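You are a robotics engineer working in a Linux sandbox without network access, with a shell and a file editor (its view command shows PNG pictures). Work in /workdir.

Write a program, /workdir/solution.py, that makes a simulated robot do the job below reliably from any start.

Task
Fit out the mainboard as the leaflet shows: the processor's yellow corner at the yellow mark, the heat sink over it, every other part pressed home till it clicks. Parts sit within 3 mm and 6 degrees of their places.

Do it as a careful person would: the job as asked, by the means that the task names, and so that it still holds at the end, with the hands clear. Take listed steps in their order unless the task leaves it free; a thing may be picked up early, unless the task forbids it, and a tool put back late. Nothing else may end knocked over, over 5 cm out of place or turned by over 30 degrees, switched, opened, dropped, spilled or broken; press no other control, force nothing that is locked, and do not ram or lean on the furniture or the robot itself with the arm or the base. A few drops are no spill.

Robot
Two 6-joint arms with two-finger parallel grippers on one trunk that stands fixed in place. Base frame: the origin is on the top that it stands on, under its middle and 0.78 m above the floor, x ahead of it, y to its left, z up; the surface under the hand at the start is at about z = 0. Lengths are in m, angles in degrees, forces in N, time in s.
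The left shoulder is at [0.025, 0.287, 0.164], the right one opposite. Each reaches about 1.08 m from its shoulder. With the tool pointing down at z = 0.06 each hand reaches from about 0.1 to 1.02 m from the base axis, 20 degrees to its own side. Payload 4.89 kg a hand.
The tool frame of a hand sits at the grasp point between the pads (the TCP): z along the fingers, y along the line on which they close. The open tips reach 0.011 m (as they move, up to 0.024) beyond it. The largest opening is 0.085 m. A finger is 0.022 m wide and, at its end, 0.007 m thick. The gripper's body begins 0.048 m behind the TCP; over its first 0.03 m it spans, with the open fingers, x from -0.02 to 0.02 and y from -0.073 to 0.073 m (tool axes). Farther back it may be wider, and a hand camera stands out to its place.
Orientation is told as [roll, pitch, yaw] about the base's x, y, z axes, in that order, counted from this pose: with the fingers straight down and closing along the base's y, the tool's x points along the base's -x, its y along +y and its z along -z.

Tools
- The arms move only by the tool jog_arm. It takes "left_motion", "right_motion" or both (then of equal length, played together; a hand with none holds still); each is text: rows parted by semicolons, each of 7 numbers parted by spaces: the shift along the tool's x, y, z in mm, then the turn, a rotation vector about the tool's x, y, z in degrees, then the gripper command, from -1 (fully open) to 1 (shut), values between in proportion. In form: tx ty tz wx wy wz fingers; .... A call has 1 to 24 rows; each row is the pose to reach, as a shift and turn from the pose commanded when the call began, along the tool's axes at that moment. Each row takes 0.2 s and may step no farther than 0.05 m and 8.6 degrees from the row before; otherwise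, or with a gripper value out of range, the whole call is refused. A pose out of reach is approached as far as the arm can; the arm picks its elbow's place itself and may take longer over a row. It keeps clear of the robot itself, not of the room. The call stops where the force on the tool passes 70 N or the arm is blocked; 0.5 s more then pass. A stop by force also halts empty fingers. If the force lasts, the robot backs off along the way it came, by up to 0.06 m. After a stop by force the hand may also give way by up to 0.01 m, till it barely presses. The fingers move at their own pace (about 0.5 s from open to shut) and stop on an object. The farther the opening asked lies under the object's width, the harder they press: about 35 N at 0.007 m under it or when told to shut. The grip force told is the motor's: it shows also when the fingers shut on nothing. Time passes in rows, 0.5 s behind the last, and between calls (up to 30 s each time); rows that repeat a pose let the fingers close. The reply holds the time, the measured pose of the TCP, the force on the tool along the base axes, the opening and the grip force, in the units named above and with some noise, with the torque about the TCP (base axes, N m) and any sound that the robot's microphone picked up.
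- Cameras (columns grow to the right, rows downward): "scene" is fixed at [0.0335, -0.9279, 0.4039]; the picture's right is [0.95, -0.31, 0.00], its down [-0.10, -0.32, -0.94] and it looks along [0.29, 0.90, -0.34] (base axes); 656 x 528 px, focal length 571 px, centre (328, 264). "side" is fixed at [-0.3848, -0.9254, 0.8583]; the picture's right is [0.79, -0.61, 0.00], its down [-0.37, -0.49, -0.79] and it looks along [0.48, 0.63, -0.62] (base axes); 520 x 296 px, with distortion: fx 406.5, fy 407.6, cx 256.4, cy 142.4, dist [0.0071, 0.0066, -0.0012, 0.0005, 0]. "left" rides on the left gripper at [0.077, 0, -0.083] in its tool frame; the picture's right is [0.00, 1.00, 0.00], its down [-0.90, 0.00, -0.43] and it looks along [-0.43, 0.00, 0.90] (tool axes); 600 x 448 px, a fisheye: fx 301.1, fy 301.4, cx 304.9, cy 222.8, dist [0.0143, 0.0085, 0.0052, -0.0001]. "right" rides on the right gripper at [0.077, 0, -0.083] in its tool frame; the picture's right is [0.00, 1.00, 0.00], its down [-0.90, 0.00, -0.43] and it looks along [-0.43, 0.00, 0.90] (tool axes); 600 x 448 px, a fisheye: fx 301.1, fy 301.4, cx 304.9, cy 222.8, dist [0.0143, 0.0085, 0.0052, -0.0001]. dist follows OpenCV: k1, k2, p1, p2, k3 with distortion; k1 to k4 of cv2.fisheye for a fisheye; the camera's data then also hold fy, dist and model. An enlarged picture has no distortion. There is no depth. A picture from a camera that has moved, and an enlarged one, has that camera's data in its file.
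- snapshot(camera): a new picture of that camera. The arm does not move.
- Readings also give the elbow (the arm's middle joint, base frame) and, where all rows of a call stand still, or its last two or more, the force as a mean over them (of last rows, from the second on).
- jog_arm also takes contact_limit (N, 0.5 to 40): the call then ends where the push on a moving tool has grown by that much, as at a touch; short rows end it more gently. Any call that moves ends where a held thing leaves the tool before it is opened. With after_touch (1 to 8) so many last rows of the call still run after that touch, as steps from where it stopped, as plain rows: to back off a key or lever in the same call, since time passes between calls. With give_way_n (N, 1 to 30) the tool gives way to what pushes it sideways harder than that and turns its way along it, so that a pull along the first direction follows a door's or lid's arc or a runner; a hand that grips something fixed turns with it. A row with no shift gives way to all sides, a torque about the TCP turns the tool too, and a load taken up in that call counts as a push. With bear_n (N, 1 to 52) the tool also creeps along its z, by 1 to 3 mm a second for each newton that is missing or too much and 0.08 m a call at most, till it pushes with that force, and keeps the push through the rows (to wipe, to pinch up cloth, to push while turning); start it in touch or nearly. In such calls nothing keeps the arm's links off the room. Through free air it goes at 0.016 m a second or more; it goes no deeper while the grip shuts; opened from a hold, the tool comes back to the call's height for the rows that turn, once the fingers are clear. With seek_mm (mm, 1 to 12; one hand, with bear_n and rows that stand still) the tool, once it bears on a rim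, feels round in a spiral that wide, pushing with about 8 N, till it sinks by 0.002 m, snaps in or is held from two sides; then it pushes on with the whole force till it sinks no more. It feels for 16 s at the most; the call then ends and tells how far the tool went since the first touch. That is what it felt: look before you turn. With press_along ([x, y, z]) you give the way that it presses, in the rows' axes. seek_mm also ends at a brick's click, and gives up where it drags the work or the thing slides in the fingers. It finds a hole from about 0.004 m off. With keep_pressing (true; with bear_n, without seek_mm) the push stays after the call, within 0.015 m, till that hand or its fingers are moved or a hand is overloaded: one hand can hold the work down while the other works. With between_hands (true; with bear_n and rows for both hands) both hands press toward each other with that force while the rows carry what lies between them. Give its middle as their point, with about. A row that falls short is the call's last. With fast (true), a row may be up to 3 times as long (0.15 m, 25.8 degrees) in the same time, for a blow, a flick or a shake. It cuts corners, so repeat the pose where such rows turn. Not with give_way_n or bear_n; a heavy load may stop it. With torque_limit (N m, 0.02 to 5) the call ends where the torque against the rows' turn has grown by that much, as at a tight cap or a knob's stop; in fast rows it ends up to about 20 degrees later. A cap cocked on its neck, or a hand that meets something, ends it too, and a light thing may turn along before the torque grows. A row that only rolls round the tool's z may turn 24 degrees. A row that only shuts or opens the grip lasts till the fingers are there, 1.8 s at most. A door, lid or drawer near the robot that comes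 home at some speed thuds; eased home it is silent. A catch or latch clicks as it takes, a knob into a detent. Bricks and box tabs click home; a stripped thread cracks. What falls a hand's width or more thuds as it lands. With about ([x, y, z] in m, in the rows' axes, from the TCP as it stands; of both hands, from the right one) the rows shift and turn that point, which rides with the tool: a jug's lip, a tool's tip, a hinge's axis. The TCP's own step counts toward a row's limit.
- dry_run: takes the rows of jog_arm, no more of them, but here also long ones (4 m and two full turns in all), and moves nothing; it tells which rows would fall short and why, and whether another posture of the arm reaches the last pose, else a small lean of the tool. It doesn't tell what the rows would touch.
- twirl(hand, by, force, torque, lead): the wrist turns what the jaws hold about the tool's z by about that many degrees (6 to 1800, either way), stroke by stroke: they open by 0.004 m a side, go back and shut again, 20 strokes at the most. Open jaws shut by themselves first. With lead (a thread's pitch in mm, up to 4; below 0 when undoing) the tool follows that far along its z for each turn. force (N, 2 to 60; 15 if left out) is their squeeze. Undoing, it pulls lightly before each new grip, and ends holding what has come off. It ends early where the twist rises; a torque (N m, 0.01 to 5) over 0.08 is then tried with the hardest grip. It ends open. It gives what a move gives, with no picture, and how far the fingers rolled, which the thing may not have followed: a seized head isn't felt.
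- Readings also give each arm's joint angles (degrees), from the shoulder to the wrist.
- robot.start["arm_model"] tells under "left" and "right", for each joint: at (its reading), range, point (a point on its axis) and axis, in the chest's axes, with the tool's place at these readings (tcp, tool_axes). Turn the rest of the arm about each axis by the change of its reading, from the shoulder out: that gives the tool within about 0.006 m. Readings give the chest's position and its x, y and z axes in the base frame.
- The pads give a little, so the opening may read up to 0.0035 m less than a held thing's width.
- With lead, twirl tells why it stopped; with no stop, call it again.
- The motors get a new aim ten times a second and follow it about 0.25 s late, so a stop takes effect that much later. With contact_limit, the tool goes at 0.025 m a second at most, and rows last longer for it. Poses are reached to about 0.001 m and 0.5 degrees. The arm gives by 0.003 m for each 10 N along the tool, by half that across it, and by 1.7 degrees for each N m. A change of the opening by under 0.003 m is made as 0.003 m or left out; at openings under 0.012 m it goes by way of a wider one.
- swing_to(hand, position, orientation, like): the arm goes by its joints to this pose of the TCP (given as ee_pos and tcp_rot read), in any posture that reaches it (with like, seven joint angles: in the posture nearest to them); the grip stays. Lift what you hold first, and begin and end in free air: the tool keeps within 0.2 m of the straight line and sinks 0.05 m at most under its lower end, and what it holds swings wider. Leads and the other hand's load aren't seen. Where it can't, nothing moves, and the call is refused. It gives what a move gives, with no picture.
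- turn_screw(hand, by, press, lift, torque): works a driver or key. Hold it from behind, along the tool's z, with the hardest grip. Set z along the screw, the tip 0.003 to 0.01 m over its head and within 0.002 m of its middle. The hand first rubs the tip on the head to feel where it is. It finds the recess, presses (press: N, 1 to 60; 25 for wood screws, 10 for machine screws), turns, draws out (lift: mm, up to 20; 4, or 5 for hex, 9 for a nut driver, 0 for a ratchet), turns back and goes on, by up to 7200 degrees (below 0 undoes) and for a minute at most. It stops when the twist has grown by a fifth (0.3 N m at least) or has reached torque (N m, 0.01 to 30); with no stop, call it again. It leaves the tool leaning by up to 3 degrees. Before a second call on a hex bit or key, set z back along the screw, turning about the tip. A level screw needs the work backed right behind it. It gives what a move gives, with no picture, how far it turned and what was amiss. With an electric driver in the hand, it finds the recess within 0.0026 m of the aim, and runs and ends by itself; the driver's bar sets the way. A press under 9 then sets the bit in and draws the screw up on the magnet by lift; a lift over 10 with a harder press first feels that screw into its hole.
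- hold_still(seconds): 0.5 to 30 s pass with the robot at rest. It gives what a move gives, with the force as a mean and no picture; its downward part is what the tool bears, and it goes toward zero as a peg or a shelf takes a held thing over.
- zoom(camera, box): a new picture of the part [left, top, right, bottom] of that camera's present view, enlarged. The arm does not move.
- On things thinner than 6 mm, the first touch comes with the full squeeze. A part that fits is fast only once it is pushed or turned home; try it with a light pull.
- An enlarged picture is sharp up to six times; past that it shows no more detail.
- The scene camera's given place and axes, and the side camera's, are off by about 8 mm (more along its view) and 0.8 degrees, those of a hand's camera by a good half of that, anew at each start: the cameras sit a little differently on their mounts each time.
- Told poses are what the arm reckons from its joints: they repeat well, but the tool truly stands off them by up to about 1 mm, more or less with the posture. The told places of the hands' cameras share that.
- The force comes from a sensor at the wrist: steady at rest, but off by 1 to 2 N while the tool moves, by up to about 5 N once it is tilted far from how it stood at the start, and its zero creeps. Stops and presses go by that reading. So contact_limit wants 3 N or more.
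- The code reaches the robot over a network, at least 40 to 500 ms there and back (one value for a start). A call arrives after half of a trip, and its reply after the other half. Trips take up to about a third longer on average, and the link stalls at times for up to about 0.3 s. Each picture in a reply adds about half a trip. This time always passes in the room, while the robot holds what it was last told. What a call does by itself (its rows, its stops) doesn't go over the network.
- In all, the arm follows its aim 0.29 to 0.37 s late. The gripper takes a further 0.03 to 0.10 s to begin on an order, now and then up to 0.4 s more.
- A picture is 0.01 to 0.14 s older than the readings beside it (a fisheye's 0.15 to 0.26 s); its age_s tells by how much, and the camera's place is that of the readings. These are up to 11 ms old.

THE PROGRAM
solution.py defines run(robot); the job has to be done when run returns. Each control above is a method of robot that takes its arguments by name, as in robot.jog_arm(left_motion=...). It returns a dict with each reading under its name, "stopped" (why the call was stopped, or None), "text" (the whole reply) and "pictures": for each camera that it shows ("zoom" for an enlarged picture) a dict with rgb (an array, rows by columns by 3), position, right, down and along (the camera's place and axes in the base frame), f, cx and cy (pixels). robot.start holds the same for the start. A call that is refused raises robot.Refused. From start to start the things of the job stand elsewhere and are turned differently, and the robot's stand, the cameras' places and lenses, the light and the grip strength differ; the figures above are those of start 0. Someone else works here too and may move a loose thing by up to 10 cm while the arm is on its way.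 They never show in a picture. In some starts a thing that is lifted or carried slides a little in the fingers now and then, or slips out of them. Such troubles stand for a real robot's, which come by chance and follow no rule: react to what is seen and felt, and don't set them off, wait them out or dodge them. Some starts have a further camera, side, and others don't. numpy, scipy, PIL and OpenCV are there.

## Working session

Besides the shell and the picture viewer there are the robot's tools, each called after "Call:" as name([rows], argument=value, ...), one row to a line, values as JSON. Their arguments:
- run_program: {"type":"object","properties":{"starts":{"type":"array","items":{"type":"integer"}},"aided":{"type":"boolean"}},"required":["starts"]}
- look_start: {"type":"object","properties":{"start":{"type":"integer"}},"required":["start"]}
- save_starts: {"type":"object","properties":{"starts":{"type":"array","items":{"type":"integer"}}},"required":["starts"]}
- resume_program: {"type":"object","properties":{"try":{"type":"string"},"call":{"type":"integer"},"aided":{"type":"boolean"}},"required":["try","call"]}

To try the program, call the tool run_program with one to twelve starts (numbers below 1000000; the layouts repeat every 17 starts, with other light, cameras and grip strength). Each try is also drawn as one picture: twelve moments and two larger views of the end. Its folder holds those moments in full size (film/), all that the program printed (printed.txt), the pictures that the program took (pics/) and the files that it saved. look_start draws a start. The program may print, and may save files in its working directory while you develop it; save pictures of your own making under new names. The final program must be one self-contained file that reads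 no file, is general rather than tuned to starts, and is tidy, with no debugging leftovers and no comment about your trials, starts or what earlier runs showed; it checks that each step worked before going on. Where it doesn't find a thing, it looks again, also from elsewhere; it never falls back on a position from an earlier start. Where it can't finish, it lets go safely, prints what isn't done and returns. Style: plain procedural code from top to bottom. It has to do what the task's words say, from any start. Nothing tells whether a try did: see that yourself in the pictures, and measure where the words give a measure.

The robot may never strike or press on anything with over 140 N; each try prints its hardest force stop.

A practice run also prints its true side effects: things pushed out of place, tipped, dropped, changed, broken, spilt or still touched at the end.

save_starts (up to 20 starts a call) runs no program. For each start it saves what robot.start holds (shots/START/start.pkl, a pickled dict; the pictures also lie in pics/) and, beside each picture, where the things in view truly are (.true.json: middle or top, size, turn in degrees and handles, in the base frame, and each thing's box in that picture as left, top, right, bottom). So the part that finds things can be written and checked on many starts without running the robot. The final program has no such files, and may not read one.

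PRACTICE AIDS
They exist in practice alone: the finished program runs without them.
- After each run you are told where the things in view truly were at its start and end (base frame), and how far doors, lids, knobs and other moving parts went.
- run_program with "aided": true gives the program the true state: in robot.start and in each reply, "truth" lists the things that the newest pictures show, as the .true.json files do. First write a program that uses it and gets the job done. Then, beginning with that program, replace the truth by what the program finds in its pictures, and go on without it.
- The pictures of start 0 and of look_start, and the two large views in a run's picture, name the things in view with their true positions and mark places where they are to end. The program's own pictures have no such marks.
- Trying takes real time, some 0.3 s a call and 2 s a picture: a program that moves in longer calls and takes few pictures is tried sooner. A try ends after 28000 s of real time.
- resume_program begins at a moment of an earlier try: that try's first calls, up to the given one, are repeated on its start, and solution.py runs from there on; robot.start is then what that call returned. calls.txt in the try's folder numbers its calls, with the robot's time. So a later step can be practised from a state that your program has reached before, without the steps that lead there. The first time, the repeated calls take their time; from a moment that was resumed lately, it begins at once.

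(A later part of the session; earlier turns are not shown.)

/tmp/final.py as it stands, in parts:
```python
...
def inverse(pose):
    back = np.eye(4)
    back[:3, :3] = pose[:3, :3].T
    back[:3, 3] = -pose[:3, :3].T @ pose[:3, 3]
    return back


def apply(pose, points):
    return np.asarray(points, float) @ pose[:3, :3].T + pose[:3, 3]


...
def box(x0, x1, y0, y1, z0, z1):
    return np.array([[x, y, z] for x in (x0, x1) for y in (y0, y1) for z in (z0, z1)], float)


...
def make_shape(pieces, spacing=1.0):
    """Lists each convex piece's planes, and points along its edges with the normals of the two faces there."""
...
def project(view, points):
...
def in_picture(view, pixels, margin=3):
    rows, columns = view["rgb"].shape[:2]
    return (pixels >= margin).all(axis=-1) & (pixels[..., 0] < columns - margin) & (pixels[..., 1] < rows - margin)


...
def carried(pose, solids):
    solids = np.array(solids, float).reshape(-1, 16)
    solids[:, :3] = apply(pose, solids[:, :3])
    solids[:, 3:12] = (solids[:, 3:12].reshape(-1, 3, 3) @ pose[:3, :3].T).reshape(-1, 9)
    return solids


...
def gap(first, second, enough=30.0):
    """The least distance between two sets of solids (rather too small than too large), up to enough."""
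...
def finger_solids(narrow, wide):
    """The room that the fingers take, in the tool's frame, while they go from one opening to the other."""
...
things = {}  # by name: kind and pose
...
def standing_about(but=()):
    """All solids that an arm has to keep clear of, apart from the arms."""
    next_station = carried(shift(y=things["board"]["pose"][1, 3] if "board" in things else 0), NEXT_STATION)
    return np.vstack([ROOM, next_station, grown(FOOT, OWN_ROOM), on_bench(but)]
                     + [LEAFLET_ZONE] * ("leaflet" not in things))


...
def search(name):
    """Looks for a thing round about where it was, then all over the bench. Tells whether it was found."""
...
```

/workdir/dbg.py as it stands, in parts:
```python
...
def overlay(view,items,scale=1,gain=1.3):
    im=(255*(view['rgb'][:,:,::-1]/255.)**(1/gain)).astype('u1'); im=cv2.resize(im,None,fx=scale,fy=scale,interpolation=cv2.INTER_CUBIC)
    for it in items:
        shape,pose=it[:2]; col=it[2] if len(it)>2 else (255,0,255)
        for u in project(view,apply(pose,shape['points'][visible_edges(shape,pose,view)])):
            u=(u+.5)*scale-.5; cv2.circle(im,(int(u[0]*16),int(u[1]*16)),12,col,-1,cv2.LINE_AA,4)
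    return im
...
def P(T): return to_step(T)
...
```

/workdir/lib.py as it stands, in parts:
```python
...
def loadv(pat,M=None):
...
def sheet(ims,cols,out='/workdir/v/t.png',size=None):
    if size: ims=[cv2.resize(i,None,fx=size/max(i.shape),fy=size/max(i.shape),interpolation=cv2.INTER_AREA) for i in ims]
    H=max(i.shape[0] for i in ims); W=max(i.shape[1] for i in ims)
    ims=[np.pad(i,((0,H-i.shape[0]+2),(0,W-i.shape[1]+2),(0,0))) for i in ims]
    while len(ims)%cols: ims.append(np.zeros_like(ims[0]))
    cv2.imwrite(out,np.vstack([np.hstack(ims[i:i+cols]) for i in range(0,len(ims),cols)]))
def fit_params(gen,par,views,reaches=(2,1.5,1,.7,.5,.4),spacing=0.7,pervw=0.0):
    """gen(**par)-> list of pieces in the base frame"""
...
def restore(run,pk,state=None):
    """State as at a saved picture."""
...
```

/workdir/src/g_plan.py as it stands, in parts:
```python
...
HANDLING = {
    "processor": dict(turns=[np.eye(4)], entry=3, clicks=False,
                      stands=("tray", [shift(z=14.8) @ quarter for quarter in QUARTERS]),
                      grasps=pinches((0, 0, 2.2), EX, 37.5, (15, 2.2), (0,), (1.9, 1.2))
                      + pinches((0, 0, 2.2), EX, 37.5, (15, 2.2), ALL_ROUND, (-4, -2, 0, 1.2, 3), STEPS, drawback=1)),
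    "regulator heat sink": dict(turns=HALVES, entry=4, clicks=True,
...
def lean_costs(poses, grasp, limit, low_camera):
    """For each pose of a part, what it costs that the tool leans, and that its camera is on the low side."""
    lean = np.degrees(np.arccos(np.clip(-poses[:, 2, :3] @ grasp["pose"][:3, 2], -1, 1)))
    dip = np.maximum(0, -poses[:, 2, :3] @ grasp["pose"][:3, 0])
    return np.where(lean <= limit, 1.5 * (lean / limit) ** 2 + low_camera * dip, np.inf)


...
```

```bash
cd /workdir && cat src/a_geom.py | sed -n 60,129p; cat src/c_arm.py | sed -n 1,140p
```

```text
    return pose


def to_step(pose):
    return np.r_[pose[:3, 3], Rotation.from_matrix(pose[:3, :3]).as_rotvec(degrees=True)]


def angle_between(a, b):
    return np.degrees(np.arccos(np.clip(unit(a) @ unit(b), -1, 1)))


def heading(v):
    return np.degrees(np.arctan2(v[1], v[0]))


# ---------------------------------------------------------------- shapes made of convex pieces


def box(x0, x1, y0, y1, z0, z1):
    return np.array([[x, y, z] for x in (x0, x1) for y in (y0, y1) for z in (z0, z1)], float)


def block(x, y, length, width, z0, z1):
    return box(x - length / 2, x + length / 2, y - width / 2, y + width / 2, z0, z1)


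def cone(r0, r1, z0, z1, x=0.0, y=0.0, sides=24):
    a = np.arange(sides) * 2 * np.pi / sides
    return np.vstack([np.c_[x + r * np.cos(a), y + r * np.sin(a), np.full(sides, z)] for r, z in ((r0, z0), (r1, z1))])


def prism(outline, z0, z1):
    return np.array([[x, y, z] for x, y in outline for z in (z0, z1)], float)


def make_shape(pieces, spacing=1.0):
    """Lists each convex piece's planes, and points along its edges with the normals of the two faces there."""
    planes, rows = [], []
    for piece in pieces:
        hull = ConvexHull(piece)
        planes.append(np.unique(hull.equations.round(5), axis=0))
        for a, neighbours in enumerate(hull.neighbors):
            for k, b in enumerate(neighbours):
                n1, n2 = hull.equations[a, :3], hull.equations[b, :3]
                if b > a and n1 @ n2 < 0.9999:
                    start, stop = piece[np.delete(hull.simplices[a], k)]
                    count, along = max(1, round(np.linalg.norm(stop - start) / spacing)), unit(stop - start)
                    rows += [[start + (n + 0.5) / count * (stop - start), along, n1, n2] for n in range(count)]
    points, along, n1, n2 = (np.array(column) for column in zip(*rows))
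    return dict(pieces=pieces, corners=np.vstack(pieces), planes=planes, points=points, along=along, n1=n1, n2=n2)


def entry_depth(planes, origins, rays):
    """How far along each ray it enters a convex piece; infinite where it misses."""
    slope = rays @ planes[:, :3].T
    height = origins @ planes[:, :3].T + planes[:, 3]
    t = -height / np.where(np.abs(slope) < 1e-9, 1e-9, slope)
    enter = np.where(slope < 0, t, -np.inf).max(axis=1)
    leave = np.where(slope > -1e-9, t, np.inf).min(axis=1)
    return np.where((enter < leave) & (leave > 0), enter, np.inf)


def hidden(shape, pose, points, eye):
    """Which of these points the shape hides from the eye."""
    back = inverse(pose)
    points, eye = apply(back, points), apply(back, eye)
    blocked = np.zeros(len(points), bool)
    for planes in shape["planes"]:
        blocked |= entry_depth(planes, points, eye - points) < 1
    return blocked


# ---------------------------------------------------------------- solids, to keep things clear of each other
# A solid is a box, rounded out by a radius, in one row: middle, three axes, half sizes, radius.


def solid(x0, x1, y0, y1, z0, z1, radius=0.0):
    low, high = np.array([x0, y0, z0], float), np.array([x1, y1, z1], float)
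    return np.r_[(low + high) / 2, np.eye(3).ravel(), np.abs(high - low) / 2, radius]


def post(x, y, length, width, top, foot=0.0):
    return solid(x - length / 2, x + length / 2, y - width / 2, y + width / 2, foot, top)


def rod(a, b, radius):
    axes = frame(a, np.array([0.6, 0.7, 0.4]), b - a)[:3, :3].T
    return np.r_[(a + b) / 2, axes.ravel(), 0, 0, np.linalg.norm(b - a) / 2, radius]


def carried(pose, solids):
    solids = np.array(solids, float).reshape(-1, 16)
    solids[:, :3] = apply(pose, solids[:, :3])
    solids[:, 3:12] = (solids[:, 3:12].reshape(-1, 3, 3) @ pose[:3, :3].T).reshape(-1, 9)
    return solids


def grown(solids, by):
    return solids + by * np.eye(16)[15]


def extents(solids):
    """How far each solid reaches from its middle along x, y and z."""
    return np.einsum("nij,ni->nj", np.abs(solids[:, 3:12].reshape(-1, 3, 3)), solids[:, 12:15]) + solids[:, 15:]


def gap(first, second, enough=30.0):
    """The least distance between two sets of solids (rather too small than too large), up to enough."""
    apart = second[None, :, :3] - first[:, None, :3]
    i, j = np.nonzero((np.abs(apart) - extents(first)[:, None] - extents(second)[None] < enough).all(axis=2))
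    if len(i) == 0:
        return enough
    a, b, apart = first[i], second[j], apart[i, j]
    axes_a, axes_b = a[:, 3:12].reshape(-1, 3, 3), b[:, 3:12].reshape(-1, 3, 3)
    own = np.concatenate([axes_a, axes_b], axis=1)
    lines = np.concatenate([own, np.cross(axes_a[:, :, None], axes_b[:, None]).reshape(-1, 9, 3), apart[:, None],
                            apart[:, None] - own * (own @ apart[:, :, None])], axis=1)
    lines = unit(lines + 1e-7)
    widths = np.abs(lines @ own.transpose(0, 2, 1)) @ np.c_[a[:, 12:15], b[:, 12:15]][:, :, None]
    spaces = (np.abs(lines @ apart[:, :, None]) - widths)[:, :, 0].max(axis=1) - a[:, 15] - b[:, 15]
    return min(enough, spaces.min())


def behind(solids, points, eye):
    """Which of these points the solids hide from the eye."""
    if len(solids) == 0 or len(points) == 0:
        return np.zeros(len(points), bool)
    sight = rod(eye, points.mean(axis=0), np.linalg.norm(points - points.mean(axis=0), axis=1).max())
    along = np.clip((solids[:, :3] - sight[:3]) @ sight[9:12], -sight[14], sight[14])
    aside = np.linalg.norm(solids[:, :3] - sight[:3] - along[:, None] * sight[9:12], axis=1)
    solids = solids[aside < np.linalg.norm(solids[:, 12:], axis=1) * 1.5 + sight[15]]
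    axes, half = solids[:, 3:12].reshape(-1, 3, 3), np.maximum(solids[:, 12:15] + 0.85 * solids[:, 15:] - 0.4, 0)
    origin = np.einsum("nij,nj->ni", axes, eye - solids[:, :3])
    way = ((points - eye) @ axes.reshape(-1, 3).T).reshape(len(points), -1, 3) + 1e-9
    middle, spread = -origin / way, half / np.abs(way)
    enter, leave = (middle - spread).max(axis=2), (middle + spread).min(axis=2)
    return ((enter < leave) & (enter > 0) & (enter < 1)).any(axis=1)


# ---------------------------------------------------------------- the arms

HANDS = ("right", "left")
OTHER = dict(left="right", right="left")
MIRROR = dict(right=np.eye(4), left=np.diag([1.0, -1, 1, 1]))
SHOULDER = np.array([60.0, -420, 164])  # of the right arm; the left one is its mirror image
UPPER_ARM, FOREARM, WRIST_OFFSET, WRIST, TOOL_LENGTH = 426.2, 392.0, 134.0, 100.0, 242.1
JOINT_RANGE = np.array([[-165, 165], [-90, 107], [12, 158], [-60, 265], [22, 158], [-173, 173]])
DOWN = turn(EY, 180)
WIDEST = 85.0


def joints_for(hand, tool):
    """The joint angles for this pose of the tool, or None where it is out of reach."""
    tool = MIRROR[hand] @ tool
    x, z = tool[:3, 0], tool[:3, 2]
    wrist = tool[:3, 3] - TOOL_LENGTH * z - SHOULDER
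    radius = np.hypot(wrist[0], wrist[1])
    if radius < WRIST_OFFSET + 25:
        return None
    q1 = np.arctan2(wrist[1], wrist[0]) - np.arcsin(WRIST_OFFSET / radius)
    out, side = np.array([np.cos(q1), np.sin(q1), 0]), np.array([-np.sin(q1), np.cos(q1), 0])
    back = unit(np.cross(side, z))
    ahead, up = (wrist + WRIST * back) @ out, (wrist + WRIST * back)[2]
    bend = (ahead ** 2 + up ** 2 - UPPER_ARM ** 2 - FOREARM ** 2) / (2 * UPPER_ARM * FOREARM)
    if abs(bend) > 1:
        return None
    q3 = np.arccos(bend)
    q2 = np.arctan2(ahead, up) - np.arctan2(FOREARM * np.sin(q3), UPPER_ARM + FOREARM * bend)
    q = np.degrees([q1, q2, q3, q2 + q3 + np.arctan2(-back[2], -back @ out), np.arccos(np.clip(side @ z, -1, 1)),
                    np.arctan2(np.cross(back, x) @ z, back @ x)])
    q[0] = (q[0] + 180) % 360 - 180
    return q if (q > JOINT_RANGE[:, 0]).all() and (q < JOINT_RANGE[:, 1]).all() else None


def arm_at(hand, q):
    """The tool's pose at these joint angles, and the links as solids, from the shoulder outward."""
    q1, q2, q3, q4, q5, q6 = np.radians(q)
    out, side = np.array([np.cos(q1), np.sin(q1), 0]), np.array([-np.sin(q1), np.cos(q1), 0])
    elbow = SHOULDER + UPPER_ARM * (np.sin(q2) * out + np.cos(q2) * EZ)
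    joint = elbow + FOREARM * (np.sin(q2 + q3) * out + np.cos(q2 + q3) * EZ)
    back = -np.cos(q4 - q2 - q3) * out - np.sin(q4 - q2 - q3) * EZ
    wrist = joint + WRIST_OFFSET * side - WRIST * back
    z = np.cos(q5) * side + np.sin(q5) * np.cross(back, side)
    x = np.cos(q6) * back + np.sin(q6) * np.cross(z, back)
    flip = np.diag(MIRROR[hand])[:3]
    links = [(SHOULDER, SHOULDER + 160 * side, 62), (SHOULDER + 138 * side, elbow + 138 * side, 52),
             (elbow, elbow + 160 * side, 62), (elbow, joint, 45),
             (joint - 15 * side, joint + WRIST_OFFSET * side, 44), (wrist + 125 * back, wrist, 44),
             (wrist - 25 * z, wrist + 70 * z, 44)]
    return (frame(flip * (wrist + TOOL_LENGTH * z), flip * x, flip * z),
            np.array([rod(flip * a, flip * b, radius) for a, b, radius in links]))


def tip_ahead(opening):
    """How far the finger tips reach beyond the TCP."""
    return np.sqrt(57.15 ** 2 - (opening / 2 - 6) ** 2) - 33.15


@cache
def finger_solids(narrow, wide):
    """The room that the fingers take, in the tool's frame, while they go from one opening to the other."""
    inner, outer, tip, root = narrow / 2, wide / 2, tip_ahead(narrow), tip_ahead(wide) - 37
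    solids = []
    for side in (-1, 1):
        solids += [solid(-half, half, side * inner, side * (outer + thick), back, front) for half, thick, back, front in
                   ((11, 6.5, root, tip), (7.3, 13, root, tip - 5), (17, 31, root - 20, tip - 37))]
        joint = np.array([0, side * (outer + 24), root - 10])
        link = np.array([0, side * (52 + wide / 7), -64 - wide / 4]) - joint
        solids += [*carried(frame(joint, EX, link), solid(-17, 17, -10, 10, 0, np.linalg.norm(link) + 9))]
    return np.array(solids)
```

```bash
cd /workdir && cat > /tmp/r2.py <<'E'
exec(open('/workdir/lib.py').read())
restore('041_start0','024_close',1); n='memory stick 2'; T=things[n]['pose']; B=things['board']['pose']; ar=standing_about([n])
for g in HANDLING['memory stick']['grasps']:
    if g['way'][0]==2 and g['way'][2]==0 and lean_costs(T[None],g,62,0)[0]<9:
        f=carried(T@g['pose'],finger_solids(g['width'],g['width']+4)); gs=np.array([gap(f,s[None],4) for s in ar]); k=np.argsort(gs)[:2]
        print(g['pose'][:3,3].round(1),[(round(gs[i],1),apply(inverse(B),ar[i,:3]).round(0),ar[i,12:15]) for i in k])
import glob
print(sorted(glob.glob('runs/039_start110/*'))[:30])
E
python3 /tmp/r2.py
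```

```text
[-52.   20.9  17.8] [(np.float64(-2.6), array([-91., -46.,   9.]), array([5.8, 5.8, 9.5])), (np.float64(0.6), array([-95.,  47.,  11.]), array([ 4.1, 45.5, 11. ]))]
[-52.   20.3  17.8] [(np.float64(-2.6), array([-91., -46.,   9.]), array([5.8, 5.8, 9.5])), (np.float64(-0.0), array([-95.,  47.,  11.]), array([ 4.1, 45.5, 11. ]))]
[-52.   17.8  17.8] [(np.float64(-2.6), array([-91., -46.,   9.]), array([5.8, 5.8, 9.5])), (np.float64(-2.5), array([-95.,  47.,  11.]), array([ 4.1, 45.5, 11. ]))]
[ 0.  20.9 17.8] [(np.float64(-0.8), array([-57., -42.,  11.]), array([ 3.5,  3.5, 11. ])), (np.float64(0.2), array([ -4., -65.,  36.]), array([66.5,  2.6, 13.3]))]
[ 0.  20.3 17.8] [(np.float64(-1.4), array([-57., -42.,  11.]), array([ 3.5,  3.5, 11. ])), (np.float64(0.2), array([ -4., -65.,  36.]), array([66.5,  2.6, 13.3]))]
[ 0.  17.8 17.8] [(np.float64(-3.9), array([-57., -42.,  11.]), array([ 3.5,  3.5, 11. ])), (np.float64(-0.6), array([-40., -40.,  11.]), array([ 5. ,  5. , 10.7]))]
[52.  20.9 17.8] [(np.float64(-8.5), array([ -4., -65.,  36.]), array([66.5,  2.6, 13.3])), (np.float64(4.0), array([ 130., -149.,  -25.]), array([ 675., 1350.,   25.]))]
[52.  20.3 17.8] [(np.float64(-8.5), array([ -4., -65.,  36.]), array([66.5,  2.6, 13.3])), (np.float64(4.0), array([ 130., -149.,  -25.]), array([ 675., 1350.,   25.]))]
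[52.  17.8 17.8] [(np.float64(-8.5), array([ -4., -65.,  36.]), array([66.5,  2.6, 13.3])), (np.float64(4.0), array([ 130., -149.,  -25.]), array([ 675., 1350.,   25.]))]
[-26.   20.9  17.8] [(np.float64(-2.3), array([-91., -46.,   9.]), array([5.8, 5.8, 9.5])), (np.float64(4.0), array([ 130., -149.,  -25.]), array([ 675., 1350.,   25.]))]
[-26.   20.3  17.8] [(np.float64(-2.9), array([-91., -46.,   9.]), array([5.8, 5.8, 9.5])), (np.float64(3.9), array([ -4., -65.,  36.]), array([66.5,  2.6, 13.3]))]
[-26.   17.8  17.8] [(np.float64(-3.7), array([-91., -46.,   9.]), array([5.8, 5.8, 9.5])), (np.float64(1.4), array([ -4., -65.,  36.]), array([66.5,  2.6, 13.3]))]
[26.  20.9 17.8] [(np.float64(-4.1), array([ -4., -65.,  36.]), array([66.5,  2.6, 13.3])), (np.float64(3.9), array([-40., -40.,  11.]), array([ 5. ,  5. , 10.7]))]
[26.  20.3 17.8] [(np.float64(-4.1), array([ -4., -65.,  36.]), array([66.5,  2.6, 13.3])), (np.float64(3.4), array([-40., -40.,  11.]), array([ 5. ,  5. , 10.7]))]
[26.  17.8 17.8] [(np.float64(-4.1), array([ -4., -65.,  36.]), array([66.5,  2.6, 13.3])), (np.float64(0.9), array([-40., -40.,  11.]), array([ 5. ,  5. , 10.7]))]
['runs/039_start110/001_sur.pkl', 'runs/039_start110/002_sur.pkl', 'runs/039_start110/003_sur.pkl', 'runs/039_start110/004_sur.pkl', 'runs/039_start110/005_sur.pkl', 'runs/039_start110/006_sur.pkl', 'runs/039_start110/007_sur.pkl', 'runs/039_start110/008_sur.pkl', 'runs/039_start110/009_sur.pkl', 'runs/039_start110/010_sur.pkl', 'runs/039_start110/011_sur.pkl', 'runs/039_start110/012_sur.pkl', 'runs/039_start110/013_sur.pkl', 'runs/039_start110/014_sur.pkl', 'runs/039_start110/015_sur.pkl', 'runs/039_start110/016_sur.pkl', 'runs/039_start110/017_sur.pkl', 'runs/039_start110/018_sur.pkl', 'runs/039_start110/019_sur.pkl', 'runs/039_start110/020_sur.pkl',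 'runs/039_start110/021_sur.pkl', 'runs/039_start110/022_sur.pkl', 'runs/039_start110/023_close_processora.jpg', 'runs/039_start110/023_close_processora.pkl', 'runs/039_start110/023_close_processorb.jpg', 'runs/039_start110/023_close_processorb.pkl', 'runs/039_start110/024_pre_processora.jpg', 'runs/039_start110/024_pre_processora.pkl', 'runs/039_start110/025_ref.pkl', 'runs/039_start110/026_change.pkl']
```

```bash
cd /workdir && cat > /tmp/r3.py <<'E'
exec(open('/workdir/lib.py').read())
out=[]
for f in sorted(glob.glob('runs/039_start11[0-4]/*.pkl')):
    if 'sur' in f or 'change' in f: continue
    if not re.search('stick|card|pin|round',f): continue
    v=loadv(f)[0]
    if 'board' not in v['things']: continue
    B=v['things']['board']['pose']; P=apply(B,np.array([[-64,120,30],[73,120,30],[5,120,30.]]))
    px=project(v,P); ok=in_picture(v,px)
    d=v['pose'][:3,3]-P[2]
    if ok.sum()>=2: out.append((ok.sum(),f,d.round(0)))
for o in out[:70]: print(o)
E
python3 /tmp/r3.py
```

```text
(np.int64(3), 'runs/039_start110/105_hand_stick3a.pkl', array([-56., -51., 159.]))
(np.int64(3), 'runs/039_start110/106_seated_stick3a.pkl', array([-102.,  -51.,  204.]))
(np.int64(3), 'runs/039_start110/106_seated_stick3b.pkl', array([ -28., -144.,  203.]))
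(np.int64(3), 'runs/039_start110/111_hand_stick4a.pkl', array([-56., -29., 159.]))
(np.int64(3), 'runs/039_start110/112_seated_stick4a.pkl', array([-101.,  -29.,  205.]))
(np.int64(3), 'runs/039_start110/112_seated_stick4b.pkl', array([ -27., -123.,  204.]))
(np.int64(2), 'runs/039_start110/154_seat_rounda.pkl', array([ -21., -153.,  143.]))
(np.int64(2), 'runs/039_start110/175_pre_yellowcarda.pkl', array([ 60., 351., 105.]))
(np.int64(2), 'runs/039_start110/184_hand_bluecarda.pkl', array([333., 270., 124.]))
(np.int64(2), 'runs/039_start110/189_hand_bluecarda.pkl', array([-50.,   8., 200.]))
(np.int64(2), 'runs/039_start110/189_hand_bluecardb.pkl', array([-119., -162.,  258.]))
(np.int64(2), 'runs/039_start110/189_hand_bluecardc.pkl', array([-203.,  -72.,  258.]))
(np.int64(3), 'runs/039_start111/096_hand_stick3a.pkl', array([-88., -57., 137.]))
(np.int64(3), 'runs/039_start111/097_seated_stick3a.pkl', array([-102.,  -57.,  198.]))
(np.int64(3), 'runs/039_start111/097_seated_stick3b.pkl', array([ -23., -146.,  198.]))
(np.int64(3), 'runs/039_start111/102_hand_stick4a.pkl', array([-57., -34., 153.]))
(np.int64(3), 'runs/039_start111/103_seated_stick4a.pkl', array([-101.,  -34.,  199.]))
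(np.int64(3), 'runs/039_start111/103_seated_stick4b.pkl', array([ -23., -123.,  199.]))
(np.int64(3), 'runs/039_start111/109_hand_rounda.pkl', array([  -1., -198.,  143.]))
(np.int64(2), 'runs/039_start111/160_seat_rounda.pkl', array([ -22., -153.,  136.]))
(np.int64(3), 'runs/039_start111/166_seat_rounda.pkl', array([  -2., -196.,  149.]))
(np.int64(3), 'runs/039_start111/174_pre_yellowcarda.pkl', array([-127., -208.,  253.]))
(np.int64(3), 'runs/039_start111/177_hand_bluecarda.pkl', array([212., 332., 101.]))
(np.int64(2), 'runs/039_start111/193_hand_bluecarda.pkl', array([-54.,   3., 196.]))
(np.int64(2), 'runs/039_start111/193_hand_bluecardb.pkl', array([ -85., -161.,  251.]))
(np.int64(2), 'runs/039_start111/193_hand_bluecardc.pkl', array([-195., -104.,  250.]))
(np.int64(3), 'runs/039_start112/095_close_stick3a.pkl', array([-62., -19., 370.]))
(np.int64(3), 'runs/039_start112/095_close_stick3b.pkl', array([ 90., -20., 368.]))
(np.int64(3), 'runs/039_start112/096_close_stick3a.pkl', array([-104.,  -25.,  187.]))
(np.int64(2), 'runs/039_start112/096_close_stick3b.pkl', array([ -2.,  27., 187.]))
(np.int64(3), 'runs/039_start112/102_hand_stick4a.pkl', array([-86., -53., 139.]))
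(np.int64(3), 'runs/039_start112/104_hand_stick4a.pkl', array([-87., -53., 139.]))
(np.int64(3), 'runs/039_start112/104_hand_stick4b.pkl', array([  19., -245.,  221.]))
(np.int64(2), 'runs/039_start112/104_hand_stick4c.pkl', array([184., -57., 222.]))
(np.int64(3), 'runs/039_start112/106_hand_stick4a.pkl', array([-220.,   56.,  133.]))
(np.int64(3), 'runs/039_start112/111_hand_stick4a.pkl', array([ 66., -54., 141.]))
(np.int64(3), 'runs/039_start112/113_hand_stick4a.pkl', array([ 66., -55., 140.]))
(np.int64(2), 'runs/039_start112/113_hand_stick4b.pkl', array([  83., -223.,  220.]))
(np.int64(3), 'runs/039_start112/113_hand_stick4c.pkl', array([-111., -220.,  220.]))
(np.int64(2), 'runs/039_start112/116_close_stick3a.pkl', array([ 64., -30., 191.]))
(np.int64(2), 'runs/039_start112/116_close_stick3b.pkl', array([-38.,  30., 191.]))
(np.int64(2), 'runs/039_start112/118_close_stick3a.pkl', array([-62., -57., 190.]))
(np.int64(2), 'runs/039_start112/118_close_stick3b.pkl', array([  12., -147.,  190.]))
(np.int64(3), 'runs/039_start112/119_close_stick3a.pkl', array([ -39., -148.,  191.]))
(np.int64(2), 'runs/039_start112/119_close_stick3b.pkl', array([-113.,  -57.,  191.]))
(np.int64(3), 'runs/039_start112/125_hand_stick4a.pkl', array([-86., -50., 134.]))
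(np.int64(3), 'runs/039_start112/127_hand_stick4a.pkl', array([-86., -50., 134.]))
(np.int64(3), 'runs/039_start112/129_hand_stick4a.pkl', array([-218.,   58.,  129.]))
(np.int64(3), 'runs/039_start112/134_hand_stick4a.pkl', array([ 63., -59., 134.]))
(np.int64(3), 'runs/039_start112/136_hand_stick4a.pkl', array([ 60., -57., 138.]))
(np.int64(3), 'runs/039_start112/136_hand_stick4b.pkl', array([ 23., 140., 225.]))
(np.int64(3), 'runs/039_start112/139_close_stick3a.pkl', array([ 74., -62., 187.]))
(np.int64(3), 'runs/039_start112/139_close_stick3b.pkl', array([  -3., -145.,  187.]))
(np.int64(2), 'runs/039_start112/141_close_stick3a.pkl', array([ 69., -60., 193.]))
(np.int64(2), 'runs/039_start112/141_close_stick3b.pkl', array([ -4.,  29., 193.]))
(np.int64(2), 'runs/039_start113/084_pre_stick3a.pkl', array([-161.,   90.,  148.]))
(np.int64(3), 'runs/039_start113/087_hand_stick3a.pkl', array([-84., -50., 131.]))
(np.int64(3), 'runs/039_start113/088_seated_stick3a.pkl', array([-97., -49., 192.]))
(np.int64(3), 'runs/039_start113/088_seated_stick3b.pkl', array([ -28., -140.,  192.]))
(np.int64(3), 'runs/039_start113/094_hand_stick4a.pkl', array([-83., -28., 132.]))
(np.int64(3), 'runs/039_start113/095_seated_stick4a.pkl', array([-97., -26., 192.]))
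(np.int64(3), 'runs/039_start113/095_seated_stick4b.pkl', array([ -29., -117.,  192.]))
(np.int64(3), 'runs/039_start113/101_hand_rounda.pkl', array([-11., -42., 140.]))
(np.int64(3), 'runs/039_start113/150_seat_rounda.pkl', array([   2., -198.,  146.]))
(np.int64(3), 'runs/039_start113/157_hand_yellowcardb.pkl', array([-253., -136.,  183.]))
(np.int64(3), 'runs/039_start113/157_hand_yellowcardc.pkl', array([-284.,    6.,  181.]))
(np.int64(3), 'runs/039_start113/161_pre_bluecarda.pkl', array([-43., 429.,  92.]))
(np.int64(2), 'runs/039_start113/164_hand_bluecarda.pkl', array([-37.,  11., 179.]))
(np.int64(2), 'runs/039_start113/164_hand_bluecardb.pkl', array([-151., -154.,  246.]))
(np.int64(3), 'runs/039_start113/164_hand_bluecardc.pkl', array([-200.,  -39.,  246.]))
```

```bash
cd /workdir && cat > /tmp/r3.py <<'E'
exec(open('/workdir/lib.py').read())
fs='039_start110/106_seated_stick3a 039_start110/112_seated_stick4b 039_start112/095_close_stick3b 039_start112/136_hand_stick4b 039_start111/177_hand_bluecarda 039_start113/084_pre_stick3a'.split()
ims=[]
for f in fs:
    v=loadv(f'runs/{f}.pkl')[0]; B=v['things']['board']['pose']
    ims.append(overlay(v,[(make_shape([box(-64,73,108,132,12,38)],1.5),B)]))
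sheet(ims,3,size=600)
E
python3 /tmp/r3.py
```

```text
(no output)
```

View /workdir/v/t.png

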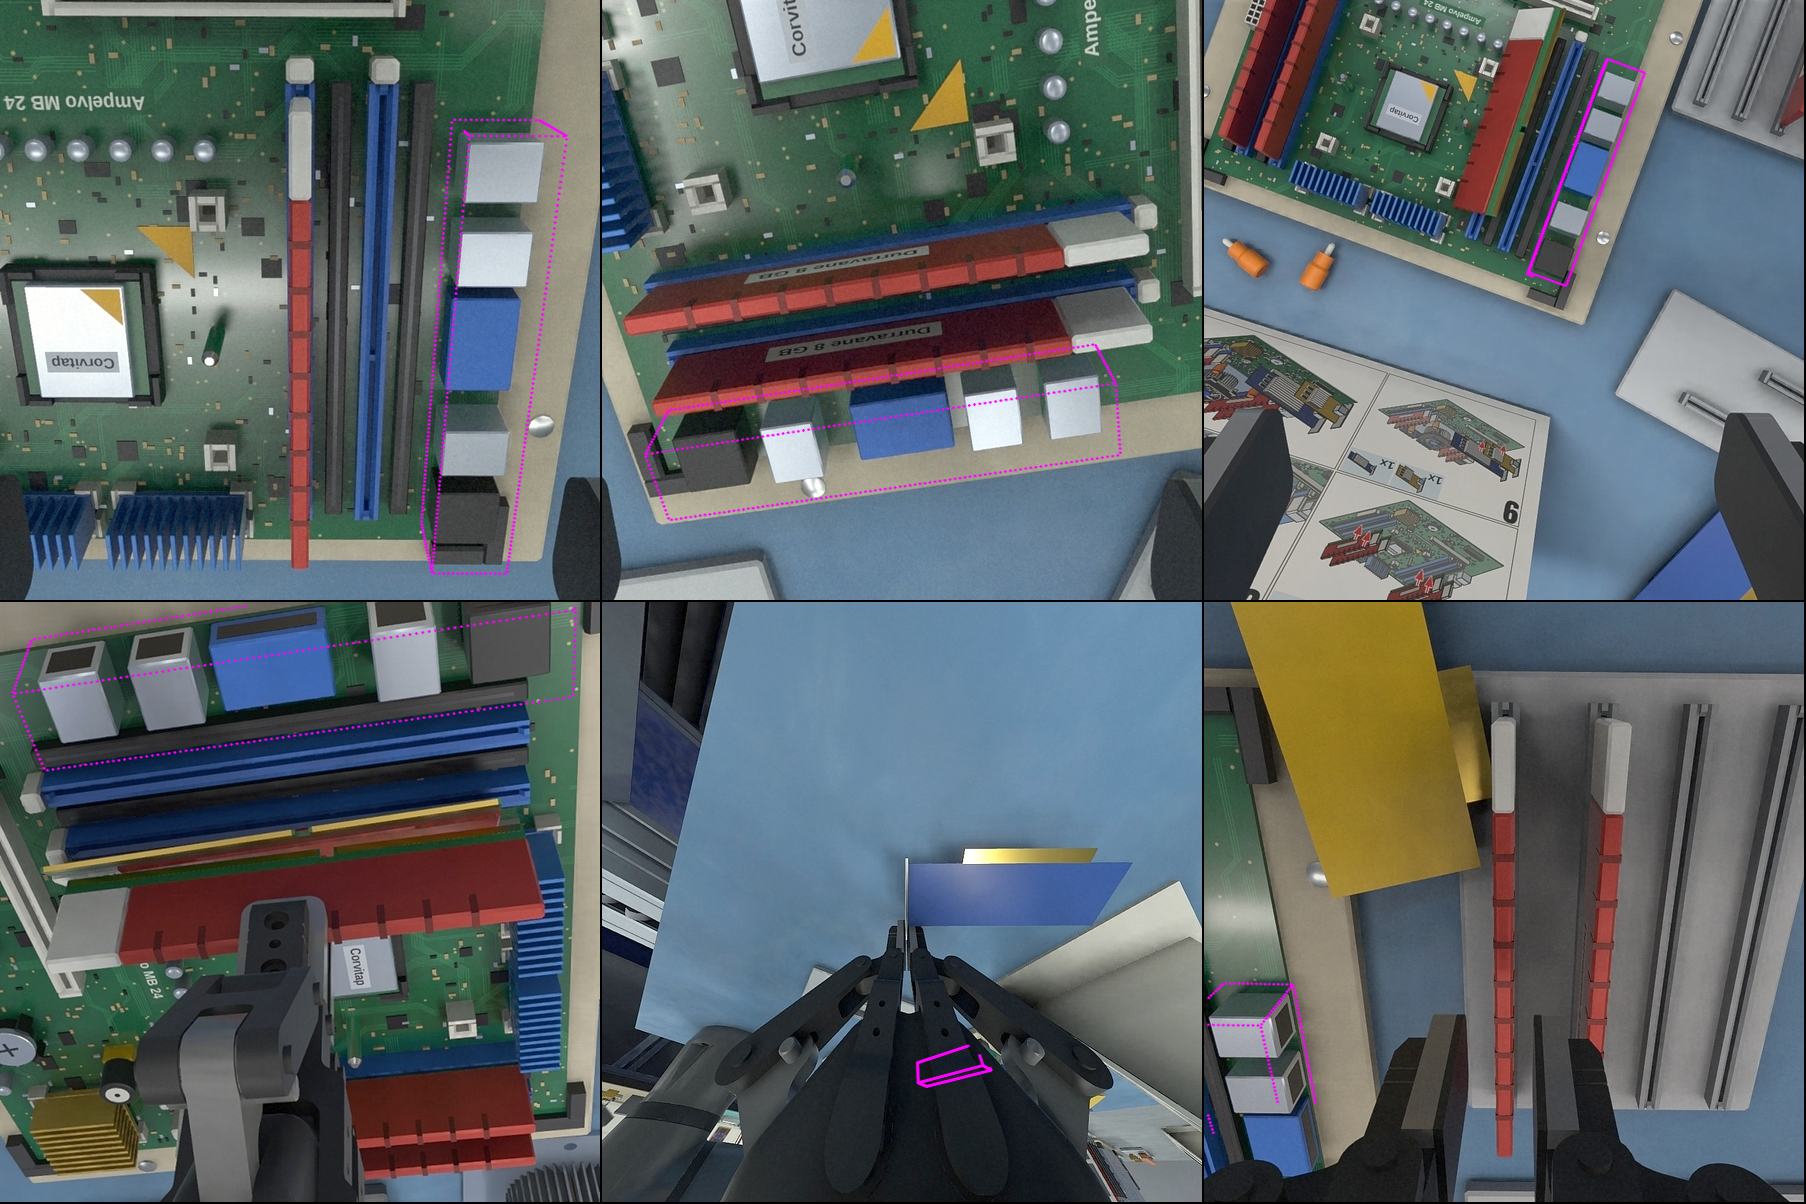

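```bash
cd /workdir && cat > /tmp/r3.py <<'E'
exec(open('/workdir/lib.py').read())
fs='039_start110/106_seated_stick3a 039_start110/106_seated_stick3b 039_start110/112_seated_stick4b 039_start112/095_close_stick3b 039_start112/136_hand_stick4b 039_start111/097_seated_stick3a 039_start111/097_seated_stick3b 039_start112/141_close_stick3b 039_start112/116_close_stick3b'.split()
vs=[]
for f in fs:
    v=loadv(f'runs/{f}.pkl')[0]; B=v['things']['board']['pose']; v['pose']=inverse(B)@v['pose']; v['covers']=carried(inverse(B),v['covers']) if 'covers' in v else v.get('covers'); vs.append(v)
def gen(**p): return [box(p[f'a{i}'],p[f'b{i}'],p['y0'],p['y1'],12,p[f't{i}']) for i in range(5)]
par=dict(y0=112,y1=129)
for i,(a,b,t) in enumerate(((-58,-44,28),(-36,-22,28),(-15,15,25),(25,39,34),(47,65,26))): par.update({f'a{i}':a,f'b{i}':b,f't{i}':t})
sh=fit_params(gen,par,vs,reaches=(3,2.5,2,1.5,1,.7,.5,.4))
sheet([overlay(v,[(sh,np.eye(4))]) for v in vs[:6]],3,size=600)
E
python3 /tmp/r3.py
```

```text
Traceback (most recent call last):
  File "/tmp/r3.py", line 9, in <module>
    sh=fit_params(gen,par,vs,reaches=(3,2.5,2,1.5,1,.7,.5,.4))
  File "<string>", line 30, in fit_params
ValueError: not enough values to unpack (expected 4, got 0)
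```

View /workdir/v/t.png

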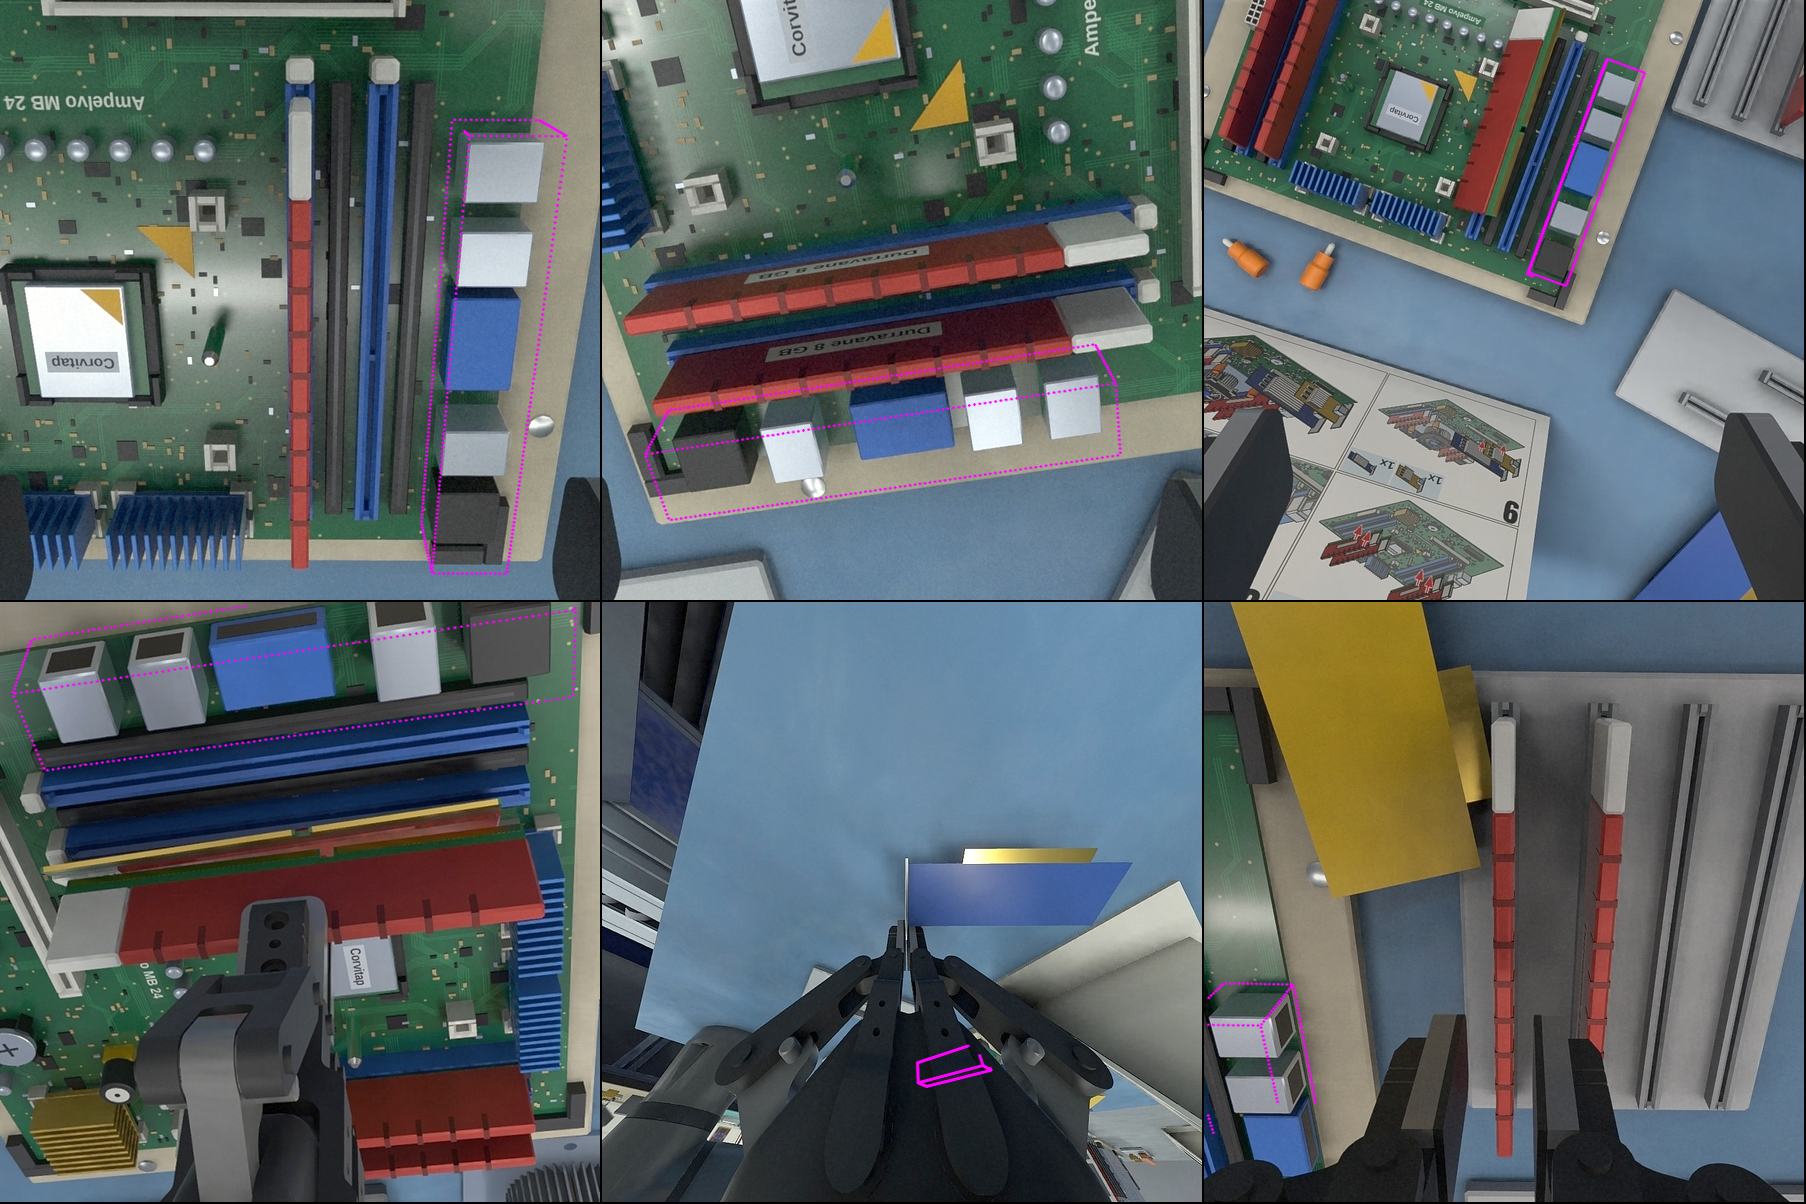

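```bash
cd /workdir && sed -n '/def visible_edges/,/^def /p' src/b_fit.py; sed -i "s/v\['covers'\]=carried.*; vs.append(v)/v['covers']=np.zeros((0,16)); v['arms']=np.zeros((0,16)); v.pop('others',0); print([k for k in v]) if not vs else 0; vs.append(v)/" /tmp/r3.py; python3 /tmp/r3.py
```

```text
def visible_edges(shape, pose, view):
    """Numbers of the shape's edge points that this picture shows."""
    eye = view["pose"][:3, 3]
    to_eye = unit(apply(inverse(pose), eye) - shape["points"])
    facing1, facing2 = (np.sum(shape[n] * to_eye, axis=1) for n in ("n1", "n2"))
    crease = (np.sum(shape["n1"] * shape["n2"], axis=1) < 0.8) & (facing1 > 0) & (facing2 > 0) & ("outline" not in view)
    chosen = np.flatnonzero((crease | (facing1 * facing2 < 0))
                            & (np.abs(np.sum(shape["along"] * to_eye, axis=1)) < 0.97))
    chosen = chosen[in_picture(view, project(view, apply(pose, shape["points"][chosen])))]
    lifted = apply(pose, shape["points"][chosen] + 0.06 * unit(shape["n1"] + shape["n2"])[chosen])
    return chosen[~(hidden(shape, pose, lifted, eye) | behind(view["covers"], lifted, eye))]


def edges_on(shape, pose, view):
['f', 'centre', 'pose', 'hand', 'tool', 'opening', 'subject', 'covers', 'arms', 'name', 'fitted', 'things', 'held', 'gains', 'file', 'rgb', 'told']Traceback (most recent call last):
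  File "/tmp/r3.py", line 9, in <module>
    sh=fit_params(gen,par,vs,reaches=(3,2.5,2,1.5,1,.7,.5,.4))
  File "<string>", line 34, in fit_params
    return func(*args, **kwargs)
    vector_fun = VectorFunction(
        fun_wrapped,
    ...<6 lines>...
        workers=workers
    )
    self._update_fun()
    ~~~~~~~~~~~~~~~~^^
    self.f = self.fun_wrapped(xp_copy(self.x))
             ~~~~~~~~~~~~~~~~^^^^^^^^^^^^^^^^^
    return np.atleast_1d(self.fun(x))
                         ~~~~~~~~^^^
    return self.f(x, *self.args, **self.kwargs)
           ~~~~~~^^^^^^^^^^^^^^^^^^^^^^^^^^^^^^
  File "<string>", line 32, in res
KeyError: 'ends'
```

```bash
cd /workdir && cat > /tmp/r3.py <<'E'
exec(open('/workdir/lib.py').read())
fs='039_start110/106_seated_stick3a 039_start110/112_seated_stick4b 039_start110/106_seated_stick3b 039_start112/095_close_stick3b 039_start112/136_hand_stick4b 039_start111/097_seated_stick3a'.split()
vs=[]
for f in fs:
    v=loadv(f'runs/{f}.pkl')[0]; B=v['things']['board']['pose']; v['pose']=inverse(B)@v['pose']; v['covers']=np.zeros((0,16)); vs.append(v)
A=[[(468,141),(543,142),(537,201),(464,202)],[(463,232),(532,232),(528,286),(459,287)],[(452,298),(519,298),(511,390),(446,390)],[(446,433),(507,433),(504,473),(443,474)],[(443,492),(503,492)]]
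Bp=[[(1098,376),(1100,432),(1050,440),(1046,384)],[(1019,390),(1021,443),(970,450),(967,398)],[(950,392),(955,446),(862,459),(855,404)],[(814,422),(824,476),(773,483),(763,430)],[(738,433),(750,484)]]
for a,b in zip(A,Bp):
    for p,q in zip(a,b):
        q=np.array(q)-[602,0]
        r=least_squares(lambda X:np.r_[project(vs[0],X[None])[0]-p,project(vs[1],X[None])[0]-q],[0,120,30.]); print(r.x.round(1),round(r.cost,1),end=' | ')
    print()
E
python3 /tmp/r3.py
```

```text
[-61.1 109.7  29.3] 0.2 | [-60.7 129.4  28.3] 0.5 | [-45.3 129.6  28.6] 0.0 | [-45.6 109.6  30.1] 0.6 | 
[-37.6 109.9  30.7] 0.6 | [-36.6 129.5  28. ] 0.1 | [-20.7 130.4  26.7] 0.5 | [-22.1 109.9  31.1] 2.1 | 
[-17.5 109.   27.5] 1.6 | [-16.4 128.8  25.5] 0.0 | [ 13.4 129.7  24.5] 3.2 | [ 11.7 109.1  26.9] 13.0 | 
[ 23.5 109.3  32.9] 4.2 | [ 24.3 128.2  32.4] 0.0 | [ 41.1 130.   29. ] 0.7 | [ 39.1 109.9  31.6] 1.6 | 
[ 47.5 110.9  29.3] 1.3 | [ 49.2 130.7  27.2] 0.2 | 
```

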